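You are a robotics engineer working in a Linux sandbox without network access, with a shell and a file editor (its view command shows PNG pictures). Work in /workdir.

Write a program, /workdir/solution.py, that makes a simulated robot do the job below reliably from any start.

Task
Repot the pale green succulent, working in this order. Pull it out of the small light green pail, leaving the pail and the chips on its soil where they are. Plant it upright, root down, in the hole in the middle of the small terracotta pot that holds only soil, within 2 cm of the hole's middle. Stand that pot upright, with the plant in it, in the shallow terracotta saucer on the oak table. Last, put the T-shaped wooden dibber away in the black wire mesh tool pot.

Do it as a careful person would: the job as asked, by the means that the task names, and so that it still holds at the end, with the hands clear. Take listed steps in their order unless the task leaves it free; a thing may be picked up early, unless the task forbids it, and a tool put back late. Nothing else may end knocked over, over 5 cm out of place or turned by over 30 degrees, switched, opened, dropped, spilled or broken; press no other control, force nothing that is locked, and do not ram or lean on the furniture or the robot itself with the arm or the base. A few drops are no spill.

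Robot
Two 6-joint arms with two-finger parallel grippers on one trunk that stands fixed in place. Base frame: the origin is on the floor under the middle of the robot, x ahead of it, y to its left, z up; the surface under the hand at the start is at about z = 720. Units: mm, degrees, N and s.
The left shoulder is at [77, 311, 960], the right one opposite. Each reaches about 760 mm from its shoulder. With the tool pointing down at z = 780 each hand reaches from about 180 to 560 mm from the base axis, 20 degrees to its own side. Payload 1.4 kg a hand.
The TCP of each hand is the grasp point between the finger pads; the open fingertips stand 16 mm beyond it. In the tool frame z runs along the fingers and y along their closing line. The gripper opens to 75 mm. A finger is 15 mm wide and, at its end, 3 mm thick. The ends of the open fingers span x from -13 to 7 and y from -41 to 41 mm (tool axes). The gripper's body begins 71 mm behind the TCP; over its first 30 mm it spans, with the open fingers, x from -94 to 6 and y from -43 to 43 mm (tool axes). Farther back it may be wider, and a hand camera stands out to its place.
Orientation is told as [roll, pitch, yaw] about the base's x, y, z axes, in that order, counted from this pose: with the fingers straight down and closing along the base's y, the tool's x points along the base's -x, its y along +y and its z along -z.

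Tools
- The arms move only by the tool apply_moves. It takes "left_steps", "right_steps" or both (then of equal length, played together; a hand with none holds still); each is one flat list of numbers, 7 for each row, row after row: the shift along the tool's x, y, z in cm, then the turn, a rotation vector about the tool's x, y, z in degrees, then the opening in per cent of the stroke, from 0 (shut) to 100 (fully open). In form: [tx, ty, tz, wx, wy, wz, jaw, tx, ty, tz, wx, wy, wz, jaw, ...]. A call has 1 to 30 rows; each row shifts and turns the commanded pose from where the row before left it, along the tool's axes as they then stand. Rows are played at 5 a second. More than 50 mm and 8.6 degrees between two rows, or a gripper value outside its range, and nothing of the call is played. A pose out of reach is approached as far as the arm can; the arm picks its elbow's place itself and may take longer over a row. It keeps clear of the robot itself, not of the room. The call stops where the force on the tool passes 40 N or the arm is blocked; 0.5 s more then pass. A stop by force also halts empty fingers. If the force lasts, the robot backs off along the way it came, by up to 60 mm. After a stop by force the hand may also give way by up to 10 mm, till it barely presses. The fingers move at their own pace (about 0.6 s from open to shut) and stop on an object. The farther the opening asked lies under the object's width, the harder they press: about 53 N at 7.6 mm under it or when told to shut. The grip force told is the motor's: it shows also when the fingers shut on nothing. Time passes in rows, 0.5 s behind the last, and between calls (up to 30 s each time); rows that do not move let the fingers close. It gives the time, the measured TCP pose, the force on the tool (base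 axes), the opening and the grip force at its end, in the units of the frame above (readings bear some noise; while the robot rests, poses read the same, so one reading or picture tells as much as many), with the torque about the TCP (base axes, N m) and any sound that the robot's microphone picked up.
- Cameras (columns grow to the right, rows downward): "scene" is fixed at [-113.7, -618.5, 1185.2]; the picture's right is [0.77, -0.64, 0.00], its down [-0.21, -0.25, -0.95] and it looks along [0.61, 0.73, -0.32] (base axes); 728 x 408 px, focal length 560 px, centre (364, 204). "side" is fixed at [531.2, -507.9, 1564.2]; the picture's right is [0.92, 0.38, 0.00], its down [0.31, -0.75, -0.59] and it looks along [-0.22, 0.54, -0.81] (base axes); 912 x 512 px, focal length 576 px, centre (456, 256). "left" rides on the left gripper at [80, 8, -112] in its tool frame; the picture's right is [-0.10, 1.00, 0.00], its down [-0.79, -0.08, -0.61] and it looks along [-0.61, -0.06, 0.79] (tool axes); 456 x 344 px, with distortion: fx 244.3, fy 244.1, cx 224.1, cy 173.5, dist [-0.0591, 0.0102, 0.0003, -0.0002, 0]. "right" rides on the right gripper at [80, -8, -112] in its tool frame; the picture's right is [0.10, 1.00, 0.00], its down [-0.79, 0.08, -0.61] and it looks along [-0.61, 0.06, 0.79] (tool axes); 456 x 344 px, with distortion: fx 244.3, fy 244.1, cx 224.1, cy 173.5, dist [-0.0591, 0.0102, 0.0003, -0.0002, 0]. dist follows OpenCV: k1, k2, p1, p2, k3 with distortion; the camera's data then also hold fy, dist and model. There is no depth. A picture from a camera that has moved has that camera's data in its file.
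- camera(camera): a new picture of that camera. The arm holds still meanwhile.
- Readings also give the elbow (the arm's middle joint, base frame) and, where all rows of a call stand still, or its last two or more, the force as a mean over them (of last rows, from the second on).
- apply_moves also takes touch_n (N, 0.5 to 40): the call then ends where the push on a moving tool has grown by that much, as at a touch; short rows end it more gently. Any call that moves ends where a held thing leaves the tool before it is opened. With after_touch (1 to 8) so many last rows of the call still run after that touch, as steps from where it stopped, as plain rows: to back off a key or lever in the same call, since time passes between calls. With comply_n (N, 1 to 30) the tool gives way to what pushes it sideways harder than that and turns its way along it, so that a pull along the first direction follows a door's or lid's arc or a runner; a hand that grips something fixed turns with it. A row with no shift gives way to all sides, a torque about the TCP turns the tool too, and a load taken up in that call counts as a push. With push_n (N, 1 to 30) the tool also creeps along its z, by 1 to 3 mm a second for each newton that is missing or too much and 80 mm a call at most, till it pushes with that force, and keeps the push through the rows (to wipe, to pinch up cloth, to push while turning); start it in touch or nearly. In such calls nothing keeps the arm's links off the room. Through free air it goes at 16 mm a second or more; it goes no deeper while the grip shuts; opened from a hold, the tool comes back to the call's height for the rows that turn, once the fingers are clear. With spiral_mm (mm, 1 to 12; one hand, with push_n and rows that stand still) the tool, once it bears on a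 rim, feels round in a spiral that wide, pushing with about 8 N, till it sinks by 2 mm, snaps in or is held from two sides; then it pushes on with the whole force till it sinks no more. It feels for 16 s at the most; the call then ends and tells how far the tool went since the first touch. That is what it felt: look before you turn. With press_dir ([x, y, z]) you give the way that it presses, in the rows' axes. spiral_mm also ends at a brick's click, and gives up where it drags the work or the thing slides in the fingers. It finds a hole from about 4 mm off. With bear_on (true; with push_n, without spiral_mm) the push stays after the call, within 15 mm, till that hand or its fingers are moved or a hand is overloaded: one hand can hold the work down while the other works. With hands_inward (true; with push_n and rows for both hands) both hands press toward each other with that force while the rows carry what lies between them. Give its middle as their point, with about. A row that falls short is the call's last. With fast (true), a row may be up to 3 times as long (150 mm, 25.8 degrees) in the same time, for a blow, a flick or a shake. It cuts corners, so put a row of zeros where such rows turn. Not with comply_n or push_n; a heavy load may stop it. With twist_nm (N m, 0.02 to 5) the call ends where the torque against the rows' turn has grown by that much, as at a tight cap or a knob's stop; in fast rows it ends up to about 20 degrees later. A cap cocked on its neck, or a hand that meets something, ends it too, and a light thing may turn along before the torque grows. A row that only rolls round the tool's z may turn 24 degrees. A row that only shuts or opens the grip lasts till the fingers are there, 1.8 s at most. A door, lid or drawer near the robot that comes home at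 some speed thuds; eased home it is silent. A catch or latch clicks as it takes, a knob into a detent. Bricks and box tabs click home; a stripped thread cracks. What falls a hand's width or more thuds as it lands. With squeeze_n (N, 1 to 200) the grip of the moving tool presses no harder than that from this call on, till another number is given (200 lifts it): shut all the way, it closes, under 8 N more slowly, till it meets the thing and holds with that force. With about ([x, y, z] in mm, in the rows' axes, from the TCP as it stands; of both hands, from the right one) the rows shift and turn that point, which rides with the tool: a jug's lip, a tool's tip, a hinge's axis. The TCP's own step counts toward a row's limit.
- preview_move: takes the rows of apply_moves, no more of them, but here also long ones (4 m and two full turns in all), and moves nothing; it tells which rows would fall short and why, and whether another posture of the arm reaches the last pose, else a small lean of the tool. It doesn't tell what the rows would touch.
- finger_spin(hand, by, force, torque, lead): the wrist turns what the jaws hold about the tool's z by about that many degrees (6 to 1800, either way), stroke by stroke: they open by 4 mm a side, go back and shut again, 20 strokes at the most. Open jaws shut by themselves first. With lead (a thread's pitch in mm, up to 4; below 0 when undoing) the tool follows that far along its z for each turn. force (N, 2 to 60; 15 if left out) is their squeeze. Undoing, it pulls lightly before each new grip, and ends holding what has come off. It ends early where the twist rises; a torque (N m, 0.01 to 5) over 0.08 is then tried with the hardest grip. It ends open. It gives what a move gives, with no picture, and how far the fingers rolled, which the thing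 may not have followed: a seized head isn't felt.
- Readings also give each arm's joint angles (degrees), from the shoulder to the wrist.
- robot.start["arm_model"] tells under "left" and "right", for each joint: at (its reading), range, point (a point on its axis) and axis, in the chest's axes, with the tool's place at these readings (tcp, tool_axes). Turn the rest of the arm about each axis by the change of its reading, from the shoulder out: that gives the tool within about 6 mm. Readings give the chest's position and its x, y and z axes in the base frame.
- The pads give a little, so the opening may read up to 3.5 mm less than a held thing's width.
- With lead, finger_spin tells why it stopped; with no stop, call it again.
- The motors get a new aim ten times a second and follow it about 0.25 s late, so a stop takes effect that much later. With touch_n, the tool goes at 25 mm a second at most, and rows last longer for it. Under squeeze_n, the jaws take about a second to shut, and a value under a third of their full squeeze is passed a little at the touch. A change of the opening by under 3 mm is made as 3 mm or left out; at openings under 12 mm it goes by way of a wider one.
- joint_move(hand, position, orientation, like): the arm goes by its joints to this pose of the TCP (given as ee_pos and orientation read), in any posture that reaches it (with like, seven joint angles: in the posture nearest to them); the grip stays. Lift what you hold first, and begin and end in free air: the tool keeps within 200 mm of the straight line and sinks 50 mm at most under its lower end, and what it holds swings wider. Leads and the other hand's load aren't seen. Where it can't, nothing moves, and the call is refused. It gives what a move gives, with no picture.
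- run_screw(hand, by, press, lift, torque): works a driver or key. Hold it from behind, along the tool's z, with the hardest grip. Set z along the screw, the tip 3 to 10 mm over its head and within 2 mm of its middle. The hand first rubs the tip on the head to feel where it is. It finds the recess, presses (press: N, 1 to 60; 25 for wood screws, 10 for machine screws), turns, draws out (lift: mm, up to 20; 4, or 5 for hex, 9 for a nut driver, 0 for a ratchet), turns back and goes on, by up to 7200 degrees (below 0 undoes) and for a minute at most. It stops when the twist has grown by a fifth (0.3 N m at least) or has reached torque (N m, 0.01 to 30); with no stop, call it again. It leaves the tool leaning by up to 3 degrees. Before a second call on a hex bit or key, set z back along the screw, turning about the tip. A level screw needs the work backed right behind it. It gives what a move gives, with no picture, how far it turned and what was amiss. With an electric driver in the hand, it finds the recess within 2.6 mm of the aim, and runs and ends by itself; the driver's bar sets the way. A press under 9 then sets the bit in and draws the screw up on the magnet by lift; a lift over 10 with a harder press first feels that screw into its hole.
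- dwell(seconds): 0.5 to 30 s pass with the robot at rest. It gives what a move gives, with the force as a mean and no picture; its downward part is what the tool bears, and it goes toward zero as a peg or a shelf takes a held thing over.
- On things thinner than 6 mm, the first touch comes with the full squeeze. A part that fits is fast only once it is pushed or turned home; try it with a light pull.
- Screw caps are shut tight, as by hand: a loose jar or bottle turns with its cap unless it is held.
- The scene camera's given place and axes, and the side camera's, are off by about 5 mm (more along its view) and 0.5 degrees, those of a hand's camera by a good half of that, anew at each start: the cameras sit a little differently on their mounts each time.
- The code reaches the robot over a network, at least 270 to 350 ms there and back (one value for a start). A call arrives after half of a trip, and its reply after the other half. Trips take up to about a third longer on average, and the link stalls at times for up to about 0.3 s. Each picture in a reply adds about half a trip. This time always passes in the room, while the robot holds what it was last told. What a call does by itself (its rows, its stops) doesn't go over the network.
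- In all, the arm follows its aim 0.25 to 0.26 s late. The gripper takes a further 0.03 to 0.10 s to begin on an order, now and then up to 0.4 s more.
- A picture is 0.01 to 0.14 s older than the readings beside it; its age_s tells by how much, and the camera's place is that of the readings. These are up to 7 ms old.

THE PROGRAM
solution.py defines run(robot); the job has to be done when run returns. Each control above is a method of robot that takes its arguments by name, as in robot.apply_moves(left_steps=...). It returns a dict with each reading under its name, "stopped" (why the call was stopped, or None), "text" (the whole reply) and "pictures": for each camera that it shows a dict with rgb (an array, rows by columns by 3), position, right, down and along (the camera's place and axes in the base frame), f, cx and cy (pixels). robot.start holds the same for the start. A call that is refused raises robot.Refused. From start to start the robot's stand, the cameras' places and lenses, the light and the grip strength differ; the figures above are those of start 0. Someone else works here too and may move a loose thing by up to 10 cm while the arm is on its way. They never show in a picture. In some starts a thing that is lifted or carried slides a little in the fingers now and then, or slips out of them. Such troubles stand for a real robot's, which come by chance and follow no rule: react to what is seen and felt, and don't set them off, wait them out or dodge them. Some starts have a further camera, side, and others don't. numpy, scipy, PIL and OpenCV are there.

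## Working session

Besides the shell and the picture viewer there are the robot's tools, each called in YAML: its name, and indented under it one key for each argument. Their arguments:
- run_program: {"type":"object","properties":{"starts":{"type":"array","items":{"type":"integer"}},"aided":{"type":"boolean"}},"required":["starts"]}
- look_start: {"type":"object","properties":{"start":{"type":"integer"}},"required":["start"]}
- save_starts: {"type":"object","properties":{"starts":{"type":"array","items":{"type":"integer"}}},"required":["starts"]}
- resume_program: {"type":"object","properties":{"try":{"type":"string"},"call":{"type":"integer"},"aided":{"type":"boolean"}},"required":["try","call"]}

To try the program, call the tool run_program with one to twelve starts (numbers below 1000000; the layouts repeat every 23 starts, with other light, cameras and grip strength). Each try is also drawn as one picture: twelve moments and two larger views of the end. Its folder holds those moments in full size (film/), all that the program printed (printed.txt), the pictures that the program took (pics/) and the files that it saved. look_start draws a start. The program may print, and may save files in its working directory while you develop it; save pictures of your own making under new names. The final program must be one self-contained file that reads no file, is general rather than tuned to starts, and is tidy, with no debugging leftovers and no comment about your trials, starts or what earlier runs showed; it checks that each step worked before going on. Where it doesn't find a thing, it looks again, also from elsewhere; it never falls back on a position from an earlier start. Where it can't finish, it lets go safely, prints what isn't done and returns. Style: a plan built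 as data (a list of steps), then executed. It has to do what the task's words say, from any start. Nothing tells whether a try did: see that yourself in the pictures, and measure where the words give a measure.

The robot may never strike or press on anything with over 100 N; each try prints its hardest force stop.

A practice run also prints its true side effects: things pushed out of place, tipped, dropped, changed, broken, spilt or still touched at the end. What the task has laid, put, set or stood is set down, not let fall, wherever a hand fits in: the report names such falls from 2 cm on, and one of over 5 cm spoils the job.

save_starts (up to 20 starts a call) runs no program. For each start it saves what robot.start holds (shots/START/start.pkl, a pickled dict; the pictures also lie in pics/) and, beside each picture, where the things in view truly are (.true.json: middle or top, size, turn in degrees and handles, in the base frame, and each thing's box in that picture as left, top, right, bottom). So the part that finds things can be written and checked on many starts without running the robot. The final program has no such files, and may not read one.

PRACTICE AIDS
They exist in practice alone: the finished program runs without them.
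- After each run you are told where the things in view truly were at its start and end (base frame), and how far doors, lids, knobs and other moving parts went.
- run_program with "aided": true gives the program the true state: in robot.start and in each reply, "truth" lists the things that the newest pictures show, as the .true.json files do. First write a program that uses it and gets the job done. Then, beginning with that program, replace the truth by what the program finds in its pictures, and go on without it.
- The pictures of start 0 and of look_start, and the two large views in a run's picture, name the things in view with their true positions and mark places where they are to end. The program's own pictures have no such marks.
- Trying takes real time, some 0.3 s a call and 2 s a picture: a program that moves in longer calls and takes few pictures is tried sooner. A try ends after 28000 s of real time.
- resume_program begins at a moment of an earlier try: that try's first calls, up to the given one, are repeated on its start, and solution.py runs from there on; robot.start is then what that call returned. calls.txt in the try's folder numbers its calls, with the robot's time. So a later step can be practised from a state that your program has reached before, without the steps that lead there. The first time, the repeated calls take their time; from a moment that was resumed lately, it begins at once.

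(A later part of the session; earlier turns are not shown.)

```bash
cd /workdir && cat src/p2_camera.py
```

```text
# ------------------------------------------------------------------------------ hand cameras

# The outline of a finger: z in the tool frame, its thickness there, and x of its slanted back.
FINGER_FRONT = 7.0
FINGER_Z = np.array([14, 10, 5, 0, -5, -10, -15, -20, -25, -30, -35, -40, -45, -50.0])
FINGER_THICKNESS = np.array([2.2, 3.4, 4.3, 5.2, 6.1, 6.9, 8.3, 10.3, 12.4, 14.4, 16.5, 18.6, 20.7, 22.6])
FINGER_BACK = np.array([-4.3, -8.4, -12.7, -16.6, -20.3, -23.0, -26.5, -28.9, -32.7, -36.5])
FINGERTIP = 16.0
STROKE = 75.0

# Mixes of red, green and blue.
BRIGHT = (0.5, 0.35, 0.15)
RED = (1.0, 0.0, 0.0)
WARM = (1.0, 0.0, -1.0)
GREEN = (-0.5, 1.0, -0.5)
YELLOW = (0.5, 0.5, -1.0)


def finger_outlines(opening):
    """The edges that the hand's camera sees against the room, with the way out of the finger."""
    back_z = FINGER_Z[:len(FINGER_BACK)]
    for side in (-1, 1):
        front = np.broadcast_arrays(FINGER_FRONT, side * (opening / 2 + FINGER_THICKNESS), FINGER_Z)
        yield np.stack(front, 1), side
        yield np.stack(np.broadcast_arrays(FINGER_BACK, side * opening / 2, back_z), 1), -side


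def hand_points(opening):
    """Points on the outside of the gripper and of its camera, in the tool frame."""
    half = opening / 2
    levels = [(16, -4, half + 3), (-15, -27, half + 9), (-40, -46, half + 19), (-60, -62, half + 27),
              (-71, -94, 43), (-101, -94, 45), (-140, -94, 50)]
    hand = [(x, y, z) for z, back, side in levels for x in np.linspace(back, FINGER_FRONT, 5) for y in (-side, 0, side)]
    return np.array(hand + list(itertools.product((35, 70, 110), (-25, 0, 25), (-99, -140))))


class Optics:
    """What is known of one arm's errors: joint offsets, shift of its foot and camera mount."""

    # The usual size of: six joint offsets, the foot's shift, the camera's turn on its mount.
    SPREAD = np.array([0.7, 1.0, 0.6, 4.0, 1.5, 2.5, 2.5, 2.5, 2.5, 0.3, 0.3, 0.4])

    def __init__(self, start, side):
        self.chain = Chain(start, side)
        self.told_mount = inverse(self.chain.tool) @ camera_pose(start["pictures"][side])
        self.mount_shift = np.zeros(3)
        self.set_errors(np.zeros(12))

    def set_errors(self, errors):
        self.errors, self.offsets = errors, errors[:6]
        ahead = np.array([0.0, 30.0, 80.0, 70.0, 90.0, 0.0])
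        drift = self.chain.forward(ahead + self.offsets) - self.chain.forward(ahead)
        self.foot = pose(errors[6:9] - drift[:3, 3])

    def mount(self):
        axes = turn(self.errors[9:]) @ self.told_mount[:3, :3]
        return pose(self.told_mount[:3, 3] + self.mount_shift, axes)

    def tool_at(self, joints):
        """Where the tool truly is at these joint readings."""
        return self.foot @ self.chain.forward(joints + self.offsets)

    def joints_for(self, target, near, margin=0.0):
        joints, miss = self.chain.solve(inverse(self.foot) @ target, near + self.offsets, margin)
        return joints - self.offsets, miss


def camera_pose(picture):
    axes = np.array([picture["right"], picture["down"], picture["along"]]).T
    return pose(picture["position"], Rotation.from_matrix(axes).as_matrix())


class Shot:
    """A picture of a hand's camera, white-balanced on the grey gripper."""

    def __init__(self, picture, optics, joints, opening):
        self.optics, self.opening = optics, opening
        self.focal = np.array([picture["f"], picture.get("fy", picture["f"])])
        self.centre = np.array([picture["cx"], picture["cy"]])
        self.distortion = np.array(picture.get("dist", np.zeros(5)), float)
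        told = camera_pose(picture) @ inverse(optics.told_mount)
        self.joints = optics.chain.solve(told, joints)[0]
        self.rgb = picture["rgb"].astype(np.float32)
        self.locate()
        body = self.fill(self.project_tool(list(itertools.product([0], [-25, 25], [-75, -95]))))
        grey = np.median(self.rgb[body > 0], axis=0)
        self.rgb *= grey.mean() / grey
        self.mask_gripper()

    def locate(self):
        self.tool = self.optics.tool_at(self.joints)
        self.camera = self.tool @ self.optics.mount()
        self.eye = self.camera[:3, 3]

    def mask_gripper(self):
        """Sets self.free: where the picture shows the room and not the gripper."""
        half = self.opening / 2
        parts = [list(itertools.product([10, -30], [-max(half + 28, 52), max(half + 28, 52)], [-60, -95]))]
        for side in (-1, 1):
            tip = [(7, half, 17), (7, half + 3, 17), (-4, half, 16)]
            waist = [(7, half, -12), (7, half + 7.5, -12), (-25, half, -12)]
            foot = [(7, half, -60), (7, half + 27, -60), (-62, half, -60)]
            parts += [np.array(corners) * [1, side, 1] for corners in (tip + waist, waist + foot)]
        hidden = np.max([self.fill(self.project_tool(part)) for part in parts], axis=0)
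        self.free = 1 - cv2.dilate(hidden, np.ones((7, 7), np.uint8))
        self.free[:2] = self.free[-2:] = self.free[:, :2] = self.free[:, -2:] = 0

    def mask_held(self, points):
        self.free[self.fill(self.project_tool(points)) > 0] = 0

    def fill(self, pixels):
        hull = cv2.convexHull(np.round(pixels).astype(np.int32))
        return cv2.fillConvexPoly(np.zeros(self.rgb.shape[:2], np.uint8), hull, 1)

    def pixels(self, points):
        """Where points given in the camera's frame appear."""
        flat = np.clip(points[..., :2] / np.maximum(points[..., 2:], 1.0), -1.8, 1.8)
        x, y = flat[..., 0], flat[..., 1]
        k1, k2, p1, p2, k3 = self.distortion
        r2 = x * x + y * y
        gain = 1 + r2 * (k1 + r2 * (k2 + r2 * k3))
        bent = [x * gain + 2 * p1 * x * y + p2 * (r2 + 2 * x * x),
                y * gain + 2 * p2 * x * y + p1 * (r2 + 2 * y * y)]
        return np.stack(bent, -1) * self.focal + self.centre

    def project(self, points):
        return self.pixels(carry(inverse(self.camera), points))

    def project_tool(self, points):
        return self.pixels(carry(inverse(self.optics.mount()), points))

    def rays(self, pixels):
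        """Unit directions through pixels, in the camera's frame."""
        lens = np.array([[self.focal[0], 0, self.centre[0]], [0, self.focal[1], self.centre[1]], [0, 0, 1]])
        flat = cv2.undistortPoints(np.asarray(pixels, float).reshape(-1, 1, 2), lens, self.distortion)[:, 0]
        return unit(np.c_[flat, np.ones(len(flat))])

    def on_plane(self, pixels, height):
        rays = self.rays(pixels) @ self.camera[:3, :3].T
        return self.eye + rays * ((height - self.eye[2]) / np.minimum(rays[:, 2:], -0.05))

    def aim_point(self, height):
        """The middle of what the shot shows of a level plane."""
        return self.on_plane([self.centre * [1, 0.7]], height)[0]

    def channel(self, mix):
        return self.rgb @ np.float32(mix)

    def has_colour(self, pixels, colour, method=cv2.INTER_LINEAR):
        return colour.matches(sample(self.rgb, pixels, method).clip(0))

    def sees(self, pixels):
        return sample(self.free, pixels, cv2.INTER_NEAREST) > 0


def sample(image, pixels, method=cv2.INTER_LINEAR):
    grid = np.float32(pixels).reshape(-1, pixels.shape[-2], 2)
    return cv2.remap(image, grid, None, method).reshape(pixels.shape[:-1] + image.shape[2:])


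def find_edges(image, pixels, normals, reach):
    """Along each normal, the place within reach where the image rises most, and that rise."""
    steps = np.arange(-reach - 3, reach + 3.1, 0.5)
    profile = sample(image, pixels[:, None] + steps[:, None] * normals[:, None], cv2.INTER_CUBIC)
    slope = 2 * ndimage.gaussian_filter1d(profile, 1.6, order=1)[:, 5:-5]
    steps = steps[5:-5]
    best = 1 + (slope * np.exp(-0.5 * (steps / (1.2 * reach)) ** 2))[:, 1:-1].argmax(1)
    before, peak, after = (slope[np.arange(len(best)), best + k] for k in (-1, 0, 1))
    nudge = np.clip(0.5 * (after - before) / np.maximum(2 * peak - before - after, 1e-3), -1, 1)
    return pixels + (steps[best] + 0.5 * nudge)[:, None] * normals, peak


def calibrate_mount(optics, shots):
    """Shifts the camera on its mount till the fingers' outline falls where the pictures show it."""
    shots = [shot for shot in shots if shot.opening > STROKE - 5]
    for reach in (14, 8, 4, 2.5, 2):
        points, found, normals = [], [], []
        for shot in shots:
            warm = shot.channel(WARM)
            for outline, way in finger_outlines(shot.opening):
                pixels = shot.project_tool(outline)
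                normal = unit(np.gradient(pixels, axis=0)[:, ::-1] * [1, -1])
                normal *= way * np.sign(normal[:, :1])
                edge, rise = find_edges(warm, pixels, normal, reach)
                clear = (rise > 8) & (np.abs(sample(warm, edge - 4 * normal)) < 15)
                points.append(outline[clear])
                found.append(edge[clear])
                normals.append(normal[clear])
        points, found, normals = map(np.concatenate, (points, found, normals))

        def misses(shift):
            optics.mount_shift = shift
            return np.r_[((shots[0].project_tool(points) - found) * normals).sum(1), shift / 10]

        optics.mount_shift = least_squares(misses, optics.mount_shift, loss="cauchy", f_scale=reach / 5).x


def keypoints(shot):
    """Rays to the picture's distinct spots, and their descriptions."""
    grey = np.clip(shot.channel(BRIGHT), 0, 255).astype(np.uint8)
    grey, free = (cv2.resize(image, None, fx=1.5, fy=1.5) for image in (grey, shot.free))
    free = cv2.erode(free, np.ones((9, 9), np.uint8))
    spots, looks = cv2.SIFT_create(1500, contrastThreshold=0.012).detectAndCompute(grey, free)
    pixels = (np.array([spot.pt for spot in spots]) + 0.25) / 1.5 - 0.5
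    return shot.rays(pixels), np.sqrt(looks / looks.sum(1, keepdims=True))


def match_spots(shots):
    """Pairs of rays to the same spot: index and ray of the one shot, index and ray of the other."""
    spots = [keypoints(shot) for shot in shots]
    matches = []
    for i, j in itertools.combinations(range(len(shots)), 2):
        if np.linalg.norm(shots[i].eye - shots[j].eye) < 25:
            continue
        likeness = spots[i][1] @ spots[j][1].T
        partner = likeness.argmax(1)
        second, first = np.partition(likeness, -2, axis=1)[:, -2:].T
        sure = (likeness.argmax(0)[partner] == np.arange(len(partner))) & (1 - first < 0.6 * (1 - second))
        if sure.sum() >= 12:
            matches.append((np.full(sure.sum(), i), spots[i][0][sure],
                            np.full(sure.sum(), j), spots[j][0][partner[sure]]))
    return [np.concatenate(column) for column in zip(*matches)]


def cross_rays(shots, matches):
    """Where matched rays come closest, by how many pixels they miss, and their parallax."""
    i, ray_i, j, ray_j = matches
    cameras = np.array([shot.camera for shot in shots])
    a, b = (np.einsum("nij,nj->ni", cameras[k, :3, :3], ray) for k, ray in ((i, ray_i), (j, ray_j)))
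    base = cameras[j, :3, 3] - cameras[i, :3, 3]
    across = np.cross(a, b)
    lever = np.sqrt((np.cross(base, a) ** 2).sum(1) + (np.cross(base, b) ** 2).sum(1))
    miss = shots[0].focal[0] * (across * base).sum(1) / lever
    distance = (np.cross(base, b) * across).sum(1) / np.maximum((across ** 2).sum(1), 1e-9)
    return cameras[i, :3, 3] + a * distance[:, None], miss, np.linalg.norm(across, axis=1)


def calibrate_joints(optics, shots):
    """Finds both arms' errors from spots seen in several shots. Returns those spots' places."""
    matches = match_spots(shots)

    def misses(scaled, tolerance):
        for each, part in zip(optics, scaled.reshape(len(optics), -1)):
            each.set_errors(part * Optics.SPREAD)
        for shot in shots:
            shot.locate()
        miss = cross_rays(shots, matches)[1] / tolerance
        return np.r_[0.5 * np.sign(miss) * np.sqrt(np.log1p(miss ** 2)), scaled]

    scaled = np.concatenate([each.errors / Optics.SPREAD for each in optics])
    for tolerance in (6.0, 2.0, 0.7):
        scaled = least_squares(misses, scaled, args=(tolerance,), max_nfev=12, ftol=1e-4).x
    misses(scaled, 1.0)
    places, miss, parallax = cross_rays(shots, matches)
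    return places[(np.abs(miss) < 0.8) & (parallax > 0.15)]


def table_height(spots):
    """The height of the lowest level on which the spots cover a wide area."""
    spots = spots[spots[:, 2] > 400]
    areas = np.array([len(np.unique(spots[np.abs(spots[:, 2] - z) < 6, :2] // 30, axis=0)) for z in spots[:, 2]])
    height = spots[areas > 0.4 * areas.max(), 2].min()
    for _ in range(20):
        height = np.median(spots[np.abs(spots[:, 2] - height) < 10, 2])
    return height


def tall_growth(spots, table):
    """Upright cylinders around the clusters of high spots: x, y, radius and top."""
    spots = spots[spots[:, 2] > table + 70]
    spots = spots[(np.linalg.norm(spots - spots[:, None], axis=-1) < 20).sum(1) > 2]
    return [(x, y, 30, z + 20) for x, y, z in spots]
```

```bash
cd /workdir && cat src/p3_things.py src/p4_shapes.py
```

```text
# ------------------------------------------------------------------------------ finding things


@dataclass(frozen=True)
class Colour:
    """Ranges of redness (100 log R/G) and yellowness (100 log G/B). A light colour bleaches in glare."""
    redness: tuple
    yellowness: tuple
    light: bool = False

    def matches(self, rgb):
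        red, green, blue = np.moveaxis(100 * np.log(rgb + 4), -1, 0)
        glare = self.light * np.clip((rgb[..., 1] - 160) / 70, 0, 1)
        (red_low, red_high), (yellow_low, yellow_high) = self.redness, self.yellowness
        return ((red - green > red_low - glare * max(red_low + 12, 0)) & (red - green < red_high)
                & (green - blue > yellow_low - glare * (yellow_low - 8)) & (green - blue < yellow_high))


TERRACOTTA = Colour((28, 90), (16, 80), light=True)
PALE_GREEN = Colour((-25, 15), (18, 55), light=True)
PALE_WOOD = Colour((5, 36), (28, 70), light=True)
SOIL = Colour((10, 33), (4, 29))
BLACK = Colour((-10, 16), (-10, 12))
LEAF = Colour((-45, 2), (30, 110))
ROSETTE = Colour((-45, 8), (28, 120))

LEAF_HEIGHT = 63.0
ARM_RANGE = 700.0


@dataclass(frozen=True)
class Edge:
    """One side of a ring of round wire; arc counts from the point nearest to the camera."""
    radius: float
    height: float
    side: float  # half the wire's thickness: above 0 its outer side, below 0 its inner side
    arc: tuple
    mix: tuple
    sign: int  # 1 where the mix grows outward, -1 where it falls
    contrast: float


@dataclass(frozen=True)
class Patch:
    """A ring-shaped area, and the least share of it that has a colour."""
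    radii: tuple
    height: float
    colour: Colour
    share: float
    arc: tuple = (0, 180)


@dataclass(frozen=True)
class Vessel:
    name: str
    radius: float
    height: float
    edges: tuple
    patches: tuple
    contents: float = 0.0  # how far they stand over the rim

    @property
    def top(self):
        return self.height + self.contents

    def find(self, shot, table, expected):
        """The vessel's pose, moved along the line of sight till it stands on the table; else None."""
        foot = find_vessel(shot, self, table, expected)
        if foot is None:
            return None
        sight = foot + self.height * UP - shot.eye
        return pose(foot + sight * (table - foot[2]) / sight[2])

    def is_gone(self, shot, place):
        """Whether the shot shows other colours than the vessel's at its place."""
        return not colours_match(shot, self, place[:3, 3], if_hidden=True)


PAIL = Vessel("green pail", 38, 57,
              (Edge(35.8, 57, -1.0, (0, 75), GREEN, 1, 3), Edge(36.9, 57, 1.0, (70, 180), GREEN, -1, 4)),
              (Patch((0, 10), 62, LEAF, 0.5), Patch((35.5, 37), 56, PALE_GREEN, 0.4)))
POT = Vessel("small terracotta pot", 36, 66,
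             (Edge(34, 64, -2.0, (0, 95), RED, 1, 10), Edge(34, 64, 2.0, (70, 180), RED, -1, 4)),
             (Patch((8, 24), 56, SOIL, 0.7), Patch((33.5, 35), 65, TERRACOTTA, 0.45)))
PLANTED_POT = Vessel("planted pot", 36, 66, (POT.edges[0], Edge(34, 64, 2.0, (70, 130), RED, -1, 4)),
                     (Patch((0, 12), 72, LEAF, 0.4), POT.patches[1]), contents=28)
SAUCER = Vessel("saucer", 75, 28,
                (Edge(72.2, 27, -2.5, (0, 180), RED, 1, 1.5), Edge(72.2, 27, 2.5, (50, 180), RED, -1, 2)),
                (Patch((40, 72), 20, TERRACOTTA, 0.6),))
MESH_POT = Vessel("mesh pot", 40, 98,
                  (Edge(38.5, 94, -2.0, (60, 180), WARM, -1, 3), Edge(39.5, 94, 2.0, (60, 180), WARM, 1, 3),
                   Edge(40, 0, 1.0, (0, 100), WARM, 1, 5)),
                  (Patch((0, 30), 3, BLACK, 0.6),))


def ring_angles(arc, facing, step=5):
    half = np.arange(arc[0] + step / 2, arc[1], step)
    angles = np.radians(facing + np.r_[half, -half])
    return np.c_[np.cos(angles), np.sin(angles), np.zeros(len(angles))]


def edge_pixels(shot, edge, foot, spokes):
    """Where an edge of a vessel standing at foot appears, and its outward normals."""
    points = foot + edge.radius * spokes + edge.height * UP
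    pixels = shot.project(points)
    along = shot.project(points + np.cross(UP, spokes)) - pixels
    normals = unit(along[:, ::-1] * [1, -1])
    normals *= np.sign((normals * (shot.project(points + spokes) - pixels)).sum(1, keepdims=True))
    scale = shot.focal[0] / ((points - shot.eye) @ shot.camera[:3, 2])
    return pixels + normals * (edge.side * scale)[:, None], normals


def fit_vessel(shot, vessel, foot):
    """Moves a vessel's foot till its edges lie on the picture's. Returns it and the share that fit."""
    foot, start = np.array(foot, float), np.array(foot, float)
    spokes = [ring_angles(edge.arc, bearing(shot.eye - foot)) for edge in vessel.edges]
    images = [edge.sign * shot.channel(edge.mix) for edge in vessel.edges]

    def outline(place):
        parts = [edge_pixels(shot, edge, place, each) for edge, each in zip(vessel.edges, spokes)]
        return [np.concatenate(column) for column in zip(*parts)]

    for reach in (5, 3, 2, 2):
        found, clear, seen = [], [], []
        for edge, each, image in zip(vessel.edges, spokes, images):
            pixels, normals = edge_pixels(shot, edge, foot, each)
            places, rise = find_edges(image, pixels, normals, reach)
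            found.append(places)
            seen.append(shot.sees(pixels))
            clear.append(seen[-1] & (rise > edge.contrast))
        found, clear, seen = map(np.concatenate, (found, clear, seen))
        if clear.sum() < 15:
            return foot, 0.0
        normals = outline(foot)[1]

        def misses(place):
            return np.r_[((outline(place)[0] - found) * normals).sum(1)[clear], (place - start) / 20]

        foot = least_squares(misses, foot, loss="cauchy", f_scale=reach / 5, max_nfev=8).x
    return foot, (np.abs(misses(foot)[:-3]) < 1.0).sum() / max(seen.sum(), 0.5 * len(seen))


def colours_match(shot, vessel, foot, if_hidden=False):
    for patch in vessel.patches:
        spokes = ring_angles(patch.arc, bearing(shot.eye - foot), 10)
        points = foot + patch.height * UP + np.linspace(*patch.radii, 5)[:, None, None] * spokes
        pixels = shot.project(points)
        seen = shot.sees(pixels)
        if not (shot.has_colour(pixels, patch.colour)[seen].mean() > patch.share
                if seen.mean() > 0.15 else if_hidden):
            return False
    return True


class TopView:
    """A shot redrawn as a map of a level plane."""

    def __init__(self, shot, middle, span, cell):
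        self.shot, self.cell = shot, cell
        steps = np.arange(-span, span, cell)
        self.xy = np.stack(np.meshgrid(middle[0] + steps, middle[1] + steps, indexing="ij"), -1)

    def pixels(self, height):
        return self.shot.project(np.dstack([self.xy, np.full(self.xy.shape[:2], height)]))

    def ring(self, inner, outer):
        """A ring's weights, and the rows' and columns' part of its outward direction."""
        steps = np.arange(-np.ceil(outer / self.cell) - 1, np.ceil(outer / self.cell) + 2) * self.cell
        rows, columns = np.meshgrid(steps, steps, indexing="ij")
        radius = np.maximum(np.hypot(rows, columns), 1e-6)
        weights = np.clip(1 + np.minimum(radius - inner, outer - radius) / self.cell, 0, 1)
        return weights / weights.sum(), rows / radius, columns / radius


def vessel_candidates(view, vessel, table, any_colour):
    """Places where the vessel's rings and colours both show."""
    score = 0.0
    for edge in vessel.edges:
        pixels = view.pixels(table + edge.height)
        image = sample(edge.sign * view.shot.channel(edge.mix), pixels)
        slopes = np.gradient(cv2.GaussianBlur(image, (0, 0), 0.7))
        gain = view.shot.sees(pixels) / (np.hypot(*slopes) + edge.contrast)
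        weights, *outward = view.ring(edge.radius + edge.side, edge.radius + edge.side)
        score += sum(cv2.filter2D(slope * gain, -1, weights * part, borderType=cv2.BORDER_CONSTANT)
                     for slope, part in zip(slopes, outward)) / len(vessel.edges)
    for patch in vessel.patches:
        pixels = view.pixels(table + patch.height)
        coloured = view.shot.has_colour(pixels, patch.colour) & view.shot.sees(pixels)
        share = cv2.filter2D(np.float32(coloured), -1, view.ring(*patch.radii)[0])
        score *= np.clip(share / (0.7 * patch.share), any_colour, 1)
    score *= np.linalg.norm(view.xy, axis=-1) < ARM_RANGE
    peaks = (score == ndimage.maximum_filter(score, 9)) & (score > 0.08)
    return [np.r_[xy, table] for xy in view.xy[peaks][np.argsort(-score[peaks])[:4]]]


def find_vessel(shot, vessel, table, expected=None):
    """The foot of the vessel if the shot shows it, else None. Where it is expected, its outline will do."""
    def as_expected(xy):
        return expected is not None and np.linalg.norm(xy - expected[:2, 3], axis=-1) < 12

    view = TopView(shot, shot.aim_point(table), 1.1 * (shot.eye[2] - table), 2.5)
    best, best_fit = None, 0.55
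    for guess in vessel_candidates(view, vessel, table, as_expected(view.xy)):
        foot, fit = fit_vessel(shot, vessel, guess)
        standing = abs(foot[2] - table) < 5 + 0.03 * np.linalg.norm(foot - shot.eye)
        if standing and fit > best_fit and (as_expected(foot[:2]) or colours_match(shot, vessel, foot)):
            best, best_fit = foot, fit
    return best


# The dibber, counted from the middle of its handle along the shaft.
HANDLE_LENGTH, HANDLE_RADIUS, PALE_SHAFT, DIBBER_LENGTH = 45.0, 7.0, 101.0, 130.0


def blobs(view, height, colour, where=True, gap=0):
    """The areas of a colour on a level plane as arrays of points, the largest first.

    Areas that are no more than gap cells apart count as one."""
    pixels, shot = view.pixels(height), view.shot
    lit = sample(shot.rgb, pixels)[..., 1] > 25
    mask = shot.has_colour(pixels, colour, cv2.INTER_CUBIC) & lit & shot.sees(pixels) & where
    mask = ndimage.binary_fill_holes(ndimage.binary_opening(mask, iterations=2))
    labels = ndimage.label(ndimage.maximum_filter(mask, gap + 1))[0] * mask
    return [view.xy[labels == 1 + k] for k in np.argsort(-np.bincount(labels.ravel())[1:])[:8]]


class Dibber:
    name = "dibber"

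    def find(self, shot, table, _expected):
        """The pose of the lying dibber, with x from the handle's middle to the tip; else None."""
        view = TopView(shot, shot.aim_point(table), shot.eye[2] - table, 1.0)
        for points in blobs(view, table + HANDLE_RADIUS, PALE_WOOD, gap=6):
            if not 1000 < len(points) < 2400:
                continue
            middle = points.mean(0)
            way = np.linalg.svd(points - middle, full_matrices=False)[2][0]
            way *= np.sign((((points - middle) @ way) ** 3).sum())
            along, across = (points - middle) @ way, (points - middle) @ [-way[1], way[0]]
            handle = along < along.min() + 2 * HANDLE_RADIUS
            arms = np.abs(across) > 10
            if (abs(np.ptp(along) - PALE_SHAFT - HANDLE_RADIUS) < 14 and abs(np.ptp(across[handle]) - HANDLE_LENGTH) < 9
                    and handle[arms].mean() > 0.75):
                place = middle + way * along[arms].mean()
                return pose([*place, table + HANDLE_RADIUS], turn(UP * bearing(way)))
        return None

    def shows(self, shot, place):
        """Whether the shot shows pale wood all along the shaft of a dibber at place."""
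        points = np.dstack(np.broadcast_arrays(np.arange(0, PALE_SHAFT - 10, 2)[:, None], np.arange(-4, 5, 2), 0))
        pixels = shot.project(carry(place, points))
        seen = shot.sees(pixels)[:, 2]
        return seen.sum() > 10 and shot.has_colour(pixels, PALE_WOOD).any(1)[seen].mean() > 0.8

    def stands_in(self, shot, vessel, place):
        """Whether the shot shows the shaft in the mouth of the vessel at place."""
        view = TopView(shot, place[:3, 3], vessel.radius, 0.5)
        mouth = np.linalg.norm(view.xy - place[:2, 3], axis=-1) < vessel.radius - 3
        found = blobs(view, place[2, 3] + vessel.height, PALE_WOOD, mouth)
        return bool(found) and len(found[0]) * view.cell ** 2 > 120


DIBBER = Dibber()


# The rosette's outline from above: bearing and radius of its tips and notches. Toward bearing 0
# lies the side on which the fingers get in between the leaves.
OUTLINE = np.array([(13, 23), (42, 16), (63, 22), (82, 19), (112, 24), (149, 15), (190, 26), (221, 16),
                    (254, 24), (280, 12), (321, 27), (352, 17)])

# Where the fingers pinch the succulent, in the tool frame.
PINCH = np.array([-3.0, 0.0, 13.0])


def find_rosette(shot, foot, height):
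    """The frame of the upright succulent, relative to the foot of its vessel; else None."""
    view = TopView(shot, foot, 36, 0.4)
    on_soil = shot.eye[:2] + (view.xy - shot.eye[:2]) * (1 + 12 / (shot.eye[2] - foot[2] - height))
    inside = np.maximum(*(np.linalg.norm(xy - foot[:2], axis=-1) for xy in (view.xy, on_soil))) < 34
    found = blobs(view, foot[2] + height, ROSETTE, inside)
    if not found or len(found[0]) * view.cell ** 2 < 800:
        return None
    middle = found[0].mean(0)
    spokes = (found[0] - middle).T
    radii = np.zeros(180)
    np.maximum.at(radii, np.int32(bearing(spokes) // 2), np.hypot(*spokes))
    likeness = [np.corrcoef(radii, np.interp(np.arange(1, 360, 2) - angle, *OUTLINE.T, period=360))[0, 1]
                for angle in range(360)]
    return pose([*middle - foot[:2], 0], turn(UP * np.argmax(likeness))) if max(likeness) > 0.7 else None


def sight_root(shots, load_pose):
    """The held succulent's pose in the hand, from where its root's tip shows; None unless that is plain.

    The plant can swing between the fingertips and shift along their closing line. The root is what
    shows yellow in all shots, while the dark soil passes behind it."""
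    swings, shifts = np.arange(-36, 24, 0.6), np.arange(-14, 14.1, 0.5)
    poses = [pose(PINCH, turn([0, -swing, 0])) @ pose(-PINCH) @ load_pose for swing in swings]
    tips = np.array(poses)[:, None, :3, 3] + shifts[:, None] * [0, 1, 0]
    image = np.min([sample(shot.channel(YELLOW), shot.project_tool(tips)) for shot in shots], axis=0)
    beyond, beside = np.mgrid[-14:11, -14:15]
    tip = np.clip(3.5 - 0.5 * np.hypot(np.minimum(beyond, 0), beside), -1, 1)
    likeness = cv2.matchTemplate(image, np.float32(tip), cv2.TM_CCOEFF_NORMED)
    row, column = np.unravel_index(likeness.argmax(), likeness.shape)
    return moved(poses[row + 14], [0, shifts[column + 14], 0]) if likeness.max() > 0.7 else None
```

```bash
cd /workdir && cat dev_tail.py mk.sh dv.sh cache.py sm.py
```

```text
# ---- dev logging (not part of the final program)
import pickle, traceback, inspect
np.set_printoptions(precision=1,suppress=True,linewidth=200)
LOG=[]; _f=open('dev.txt','w')
def say(*a): print(*a,file=_f,flush=True)
SHORT={'pale green succulent':'plant','small terracotta pot':'pot','plant saucer':'sau','wooden dibber':'dib','wire mesh tool pot':'mesh','green pail':'pail'}
class Spy:
    def __init__(s,r): s.r=r; s.start=r.start; s.Refused=r.Refused; s.n=0; s.seen={}; s.job=None
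    def __getattr__(s,name):
        f=getattr(s.r,name)
        def g(**k):
            r=f(**k); s.n+=1
            al=[x for x in inspect.stack(0) if isinstance(x.frame.f_locals.get('self'),(Job,Arm))]; st=[x for x in al if isinstance(x.frame.f_locals['self'],Job)]
            tag=':'.join(x.function for x in al[::-1][:len(st)+1]).replace('carry_out:','')
            if st: s.job=st[0].frame.f_locals['self']
            ch=[]
            for t in (r.get('truth') or []) if r.get('pictures') else []:
                if t['name'] in SHORT:
                    v=(*[int(round(c)) for c in t['centre']],t['tilt'],t['yaw'])
                    if s.seen.get(t['name'])!=v: s.seen[t['name']]=v; ch.append(SHORT[t['name']]+str(v).replace(' ',''))
            h=k.get('camera') or k.get('hand') or ('left' if 'left_steps' in k else 'right')
            line='%d %s %s %s'%(s.n,tag,name[:5],h[0])
            if 'clock' in r and h+'_ee_pos' in r and s.job:
                a=s.job.arms[h]; a.note(r)
                line+=' t%.0f %s w%.1f f%s'%(r['clock'],a.tool[:3,3],a.opening,np.round(r[h+'_contact_force']).astype(int))
            if r.get('stopped'): line+=' STOP '+r['stopped']
            if 'heard' in r.get('text',''): line+=' SOUND '+r['text'][r['text'].index('heard'):][:30].split('\n')[0]
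            say(line,*ch)
            LOG.append((s.n,tag,name,k,{a:b for a,b in r.items() if a!='text' or r.get('stopped') or 'sound' in b or 'heard' in b})); return r
        return g
_spot=Job.spot
def _s(self,shot,thing,*a):
    p=_spot(self,shot,thing,*a); say('   spot',thing.name,self.places[thing][:3,3] if p else None); return p
_ch=Job.choose
def _c(self,arm,poses,rise,o,v):
    k=_ch(self,arm,poses,rise,o,v); say('   choose',k,'room %.0f'%self.room(poses[k],o,v)); return k
Job.choose=_c
_sh=Dibber.shows
def _d(self,*a):
    k=_sh(self,*a); say('   shows',k); return k
Dibber.shows=_d
_si=Dibber.stands_in
def _d2(self,*a):
    k=_si(self,*a); say('   stands_in',k); return k
Dibber.stands_in=_d2
Job.spot=_s
_sr=sight_root
def sight_root(shots,lp):
    o=_sr(shots,lp); d=None if o is None else inverse(lp)@o; say('   root',None if o is None else (d[:3,3],turn_of(d[:3,:3]))); return o
_gl=Arm.glide
def _g(self,target,way,tol):
    say('   glide to',target[:3,3]); _gl(self,target,way,tol)
Arm.glide=_g
_fr=find_rosette
def find_rosette(*a):
    o=_fr(*a); say('   rosette',None if o is None else (o[:2,3],round(bearing(o[:,0])))); return o
_ti=Trouble.__init__
def _t(self,*a): _ti(self,*a); say('   TROUBLE',*a)
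Trouble.__init__=_t
_run=run
def run(robot):
    robot=Spy(robot)
    try: _run(robot)
    finally: pickle.dump((LOG,robot.start),open('log.pkl','wb'))
#!/bin/sh
cd /workdir; if [ "$1" = final ]; then cat src/p*.py > solution.py; else cat src/p*.py dev_tail.py $1 > solution.py; fi; python -c "import ast;ast.parse(open('solution.py').read())"
#!/bin/sh
# dv.sh RUN from to : compact dev log
awk -v a=$2 -v b=$3 '/^[0-9]/{n=$1} n>=a&&n<=b' /workdir/runs/$1/dev.txt | sed -e 's/:home_in/:h/; s/:travel/:t/; s/ apply / /; s/ camer / C /; s/\[ */[/g; s/  */ /g; s/small terracotta //' | cut -c1-170
from off import *
import os
from multiprocessing import Pool
def rep(run):
    f='tmp/%s.pkl'%run
    if os.path.exists(f): return
    LOG,st=pickle.load(open(f'runs/{run}/log.pkl','rb')); O={h:Optics(st,h) for h in ('right','left')}; S={}; last=st
    for n,tag,name,k,r in LOG[:260]:
        if 'clock' in r and 'left_ee_pos' in r: last=r
        if name=='camera':
            h=k['camera']; x=Shot(r['pictures'][h],O[h],np.array(last[h+'_joint angles'])[O[h].chain.used],last[h+'_gripper_width']); x.h=h; x.tag=tag; x.n=n
            x.T={t['name']:t for t in r.get('truth',[])}; S[n]=x
    use=[x for x in S.values() if 'survey' in x.tag and x.n+2 not in [y.n for y in S.values() if np.linalg.norm(y.eye-x.eye)<15]]
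    for h in O: calibrate_mount(O[h],[x for x in use if x.h==h])
    for x in S.values(): x.locate(); x.mask_gripper()
    P=calibrate_joints(list(O.values()),use)
    for x in S.values(): x.locate()
    pickle.dump(P,open('tmp/spots_%s.pkl'%run,'wb')); pickle.dump((O,S,table_height(P)),open(f,'wb'))
def get(run): rep(run); return pickle.load(open('tmp/%s.pkl'%run,'rb'))
def sheet(items,cols=3):
    out=[]
    for run,ns in items:
        O,S,t=get(run)
        for n in ns:
            im=show(S[n]); cv2.putText(im,'%s %d'%(run,n),(5,15),0,.5,(0,255,255)); out.append(im)
    if os.path.exists('tmp/m1.png'): os.remove('tmp/m1.png')
    mont(out,'tmp/m1.png',cols)
if __name__=='__main__':
    with Pool(4) as p: p.map(rep,[os.path.basename(d) for a in sys.argv[1:] for d in glob.glob('runs/%s*'%a)])
# summary of dev logs: python sm.py 033
import sys,glob,re
for d in sorted(glob.glob('/workdir/runs/%s_*'%sys.argv[1]),key=lambda d:int(d.split('start')[1])):
    L=open(d+'/dev.txt').read().split('\n'); n=0; ev=[]; w={}; g={}
    for l in L:
        m=re.match(r'(\d+) (\S+)',l)
        if m:
            n=int(m[1]); tag=m[2]
            if tag.endswith(':grip'): w[tag[:9]]=re.search(r' w([\d.]+)',l)[1]
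            if tag.endswith(':_g'): g[tag[:9]]=g.get(tag[:9],0)+1
            if 'STOP' in l: ev.append('%d STOP %s'%(n,l.split('): ')[-1][:25]))
            if 'thud' in l: ev.append('%d thud'%n)
        elif 'TROUBLE' in l: ev.append('%d %s'%(n,l[11:60]))
        elif l.startswith('   root'): ev.append('root'+re.sub(r'array|[(),]','',l[7:]).split(']')[0].replace('  ',' ')+']')
        elif 'None' in l or 'False' in l: ev.append('%d%s'%(n,l[2:].replace('spot ','').replace('small terracotta ','')))
        elif 'choose' in l: ev.append('c'+l.split()[1])
    print(d.split('_')[-1],n,'w',*w.values(),'glides',*g.values(),'|','; '.join(e for e in ev if not re.match(r'2[78] .*None',e))[:600])
```

```bash
cd /workdir && ./dv.sh 033_start3 28 48; echo; ./dv.sh 033_start15 28 100
```

```text
28 pull_plant:h:t:move l t83 [538.1 204.5 860.7] w74.8 f[-1 0 1]
29 pull_plant:h:shoot C l
 spot green pail [544.2 200.4 719.8]
 rosette (array([-4. , 0.6]), 25)
30 pull_plant:h:t:move l t87 [539.3 200.2 819.1] w45.8 f[5 0 -1]
31 pull_plant:h:shoot C l
 spot green pail [540.9 198.6 719.8]
 glide to [534.6 198.3 796.9]
32 pull_plant:_g l t90 [536.3 198.7 811.1] w45.8 f[5 -1 0]
33 pull_plant:_g l t92 [536.4 197.5 804.3] w45.8 f[2 -1 1]
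34 pull_plant:_g l t94 [535.4 196.7 821.5] w45.8 f[1 0 -2]
35 pull_plant:_g l t96 [534.4 200. 808. ] w45.8 f[0 -1 1]
36 pull_plant:_g l t98 [534.2 198.7 797.9] w45.8 f[0 0 2]
37 pull_plant:relax l t100 [534.5 198.1 796.6] w45.8 f[2 0 0]
38 pull_plant:grip l t103 [535.9 199. 797. ] w22.3 f[1 2 0] SOUND heard: pop
39 pull_plant:grip l t105 [535.9 199. 797. ] w22.3 f[0 -1 1]
40 pull_plant:shift l t108 [536.6 200. 834.9] w22.3 f[1 -1 -3]
41 plant:h:t:move l t114 [395.2 -3.4 849.5] w22.3 f[0 0 2]
42 plant:h:shoot C l pail(547,200,752,0,-89.0) plant(400,-5,822,1,-148.0)
 spot pot [394.6 -1.8 719.8]
43 plant:h:t:move l t116 [394.1 -2.4 839.1] w22.3 f[-1 1 2]
44 plant:h:shoot C l plant(399,-4,811,1,-148.0)
 spot pot [395.6 -1.5 719.8]
 root (array([-2.4, 0.5, 0.8]), array([-0. , 3.6, -0. ]))
 glide to [395. -2.3 830.1]
45 plant:_g l t118 [394.2 -1.3 836.8] w22.3 f[4 -3 0]
46 plant:_g l t120 [396.5 -3.8 837.6] w22.3 f[0 -1 1]
47 plant:_g l t121 [395.3 -2.2 841.9] w22.3 f[2 -2 -2]
48 plant:_g l t123 [395.2 -3.6 834.6] w22.3 f[1 0 2]

28 pull_plant:h:t:move l t79 [484.6 208.4 859. ] w74.8 f[0 0 2]
29 pull_plant:h:shoot C l
 spot green pail [495.5 200.3 721.2]
 rosette (array([-4.1, 0.2]), 25)
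30 pull_plant:h:t:move l t82 [489.9 200.7 820. ] w45.9 f[5 -1 -1]
31 pull_plant:h:shoot C l
 spot green pail [495.6 197.8 721.2]
 glide to [489.9 197.4 797.7]
32 pull_plant:_g l t85 [488.2 198.4 808.7] w45.9 f[-2 0 2]
33 pull_plant:_g l t87 [490.1 197.4 798.3] w45.9 f[-1 1 2]
34 pull_plant:relax l t88 [489.7 197.8 798.6] w45.9 f[2 1 0]
35 pull_plant:grip l t92 [491.6 199.2 799.4] w22.1 f[1 0 0]
36 pull_plant:grip l t93 [491.8 199.1 799.4] w22.1 f[0 0 0]
37 pull_plant:shift l t97 [491. 199.2 838.8] w22.1 f[-1 0 -3] SOUND heard: pop
38 plant:h:t:move l t102 [349.8 2.7 855.6] w21.8 f[0 1 3]
39 plant:h:shoot C l pail(499,199,752,0,-88.0) plant(352,0,828,3,-160.0)
 spot pot [344.4 -1.3 721.2]
40 plant:h:t:move l t105 [345.9 -2.1 842.4] w21.8 f[0 0 2]
41 plant:h:shoot C l plant(348,-5,814,3,-162.0)
 spot pot [344.4 -1. 721.2]
 root (array([4.8, -2.5, -1.2]), array([0. , -6.6, -0. ]))
 glide to [349.4 -2.7 832.9]
42 plant:_g l t107 [348.5 -2.1 838.8] w21.8 f[-3 3 0]
43 plant:_g l t108 [349.5 -2.9 836.2] w21.8 f[-1 1 1]
44 plant:_g l t110 [350.2 -1.2 847.1] w21.8 f[1 -1 -2]
45 plant:_g l t112 [347.5 -1.2 838.6] w21.8 f[0 -1 2]
46 plant:_g l t114 [348. -1.9 829.5] w21.8 f[-5 6 1]
47 plant:_g l t115 [350.8 -1.3 845.6] w21.8 f[0 0 -2]
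48 plant:_g l t117 [347.1 -0.9 837.2] w21.8 f[1 1 1]
49 plant:_g l t119 [346.3 0.1 829.4] w21.8 f[-2 3 0]
50 plant:_g l t120 [349.4 -2.7 845.9] w21.8 f[1 -1 -3]
51 plant:_g l t122 [347.9 -1.9 838. ] w21.8 f[-1 0 2]
52 plant:_g l t124 [348.9 -2. 833. ] w21.8 f[1 -1 3]
53 plant:lower l t125 [349. -2.3 829. ] w21.8 f[0 -1 2]
54 plant:lower l t127 [350.1 -3.6 826.4] w21.6 f[-1 -1 4]
55 plant:lower l t128 [351.4 -5.5 825.3] w21.4 f[0 -1 3]
56 plant:lower l t129 [353.3 -7.5 823.6] w21.4 f[0 0 4]
57 plant:shift l t131 [352.7 -6.9 835.9] w21.4 f[0 1 -3]
58 plant:h:t:move l t133 [350.4 -2.9 856.8] w21.3 f[-1 0 -2]
59 plant:h:shoot C l plant(347,-1,830,18,-164.0)
 spot pot [346.4 -0.7 721.2]
60 plant:h:t:move l t135 [350.7 -1.9 843. ] w21.3 f[-1 0 0]
61 plant:h:shoot C l plant(346,-1,817,18,-164.0)
 spot pot [346.2 0.9 721.2]
 root (array([-11.2, -0.1, 5.3]), array([-0.1, 16.8, 0.1]))
 glide to [349.3 1.3 830.4]
62 plant:_g l t138 [346.9 2.9 835.8] w21.3 f[2 -2 -2]
63 plant:_g l t140 [350. -0.1 836.8] w21.3 f[0 0 2]
64 plant:_g l t141 [348.7 2.2 843.7] w21.3 f[0 0 -2]
65 plant:_g l t143 [346.9 3.7 833.8] w21.3 f[-1 0 1]
66 plant:_g l t145 [346.4 5. 826.2] w21.3 f[-4 3 1]
67 plant:_g l t146 [349.9 1.8 843.8] w21.3 f[0 -1 -3]
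68 plant:_g l t148 [347.4 3.4 834.3] w21.3 f[0 0 2]
69 plant:_g l t150 [347.1 2.4 829.2] w21.3 f[-1 1 1]
70 plant:_g l t151 [349.2 2. 843.6] w21.3 f[0 0 -2]
71 plant:_g l t153 [347. 4.1 834.4] w21.3 f[1 0 1]
72 plant:_g l t155 [346.8 4.2 827.2] w21.3 f[-2 3 1]
73 plant:_g l t157 [349.5 0.6 844. ] w21.3 f[1 0 -2]
 TROUBLE the left hand doesn't get to its place
74 back_off:shift l t159 [349.3 -0.1 878.8] w21.3 f[1 0 -2]
75 plant:h:t:move l t161 [348.7 3.7 852.7] w21.3 f[-1 0 2]
76 plant:h:shoot C l plant(349,-1,827,4,-166.0)
 spot pot [346.1 0.5 721.2]
77 plant:h:t:move l t163 [348.1 1.8 841.4] w21.3 f[1 0 2]
78 plant:h:shoot C l plant(350,-2,815,4,-166.0)
 spot pot [345.4 -0.7 721.2]
 root (array([-1.3, -0. , 0.4]), array([-0. , 1.8, 0. ]))
 glide to [348.1 0. 830. ]
79 plant:_g l t165 [347.9 2. 834.9] w21.3 f[3 -2 -1]
80 plant:_g l t167 [350. -0.8 836.4] w21.3 f[1 1 0]
81 plant:_g l t168 [347.5 -0.1 843.3] w21.3 f[1 -1 -2]
82 plant:_g l t170 [347.7 1.8 836.2] w21.3 f[0 -1 2]
83 plant:_g l t172 [347.8 0.6 829.3] w21.3 f[-2 0 2]
84 plant:lower l t173 [348.8 -0.3 825.8] w21.3 f[0 -2 2]
85 plant:lower l t174 [351. -2.8 824.8] w21.1 f[-1 0 3]
86 plant:lower l t176 [353.4 -5.6 824. ] w20.8 f[-1 2 3]
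87 plant:shift l t178 [353.1 -4.6 836.6] w20.8 f[0 0 -3]
88 plant:h:t:move l t180 [347.9 0.7 853.6] w20.8 f[0 -1 -3]
89 plant:h:shoot C l plant(347,-2,828,12,-171.0)
 spot pot [346.6 -0.9 721.2]
90 plant:h:t:move l t182 [348.6 0.2 840.6] w20.8 f[0 0 2]
91 plant:h:shoot C l plant(349,-1,816,12,-170.0)
 spot pot [345. -0.1 721.2]
 root (array([7. , -1.5, -1.5]), array([0. , -9.6, -0.1]))
 glide to [350.4 0.1 831.1]
92 plant:_g l t185 [349.4 0.9 837.3] w20.8 f[-3 2 0]
93 plant:_g l t186 [349.3 0.8 831. ] w20.8 f[-2 2 0]
94 plant:lower l t188 [350.7 -0.9 828.2] w20.8 f[-1 0 1]
95 plant:lower l t189 [352. -2.1 825.1] w20.8 f[0 0 1]
96 plant:lower l t191 [352.3 -2.6 822.5] w20.8 f[0 -1 1]
97 plant:lower l t192 [352.7 -2.9 821.6] w20.7 f[0 0 3]
98 plant:shift l t194 [353.2 -1.6 834.5] w20.7 f[-1 0 -1]
99 plant:h:t:move l t196 [350.6 -0.4 856.5] w20.7 f[0 -1 -2]
100 plant:h:shoot C l plant(347,2,832,23,-168.0)
 spot pot [345.6 -1.3 721.2]
```

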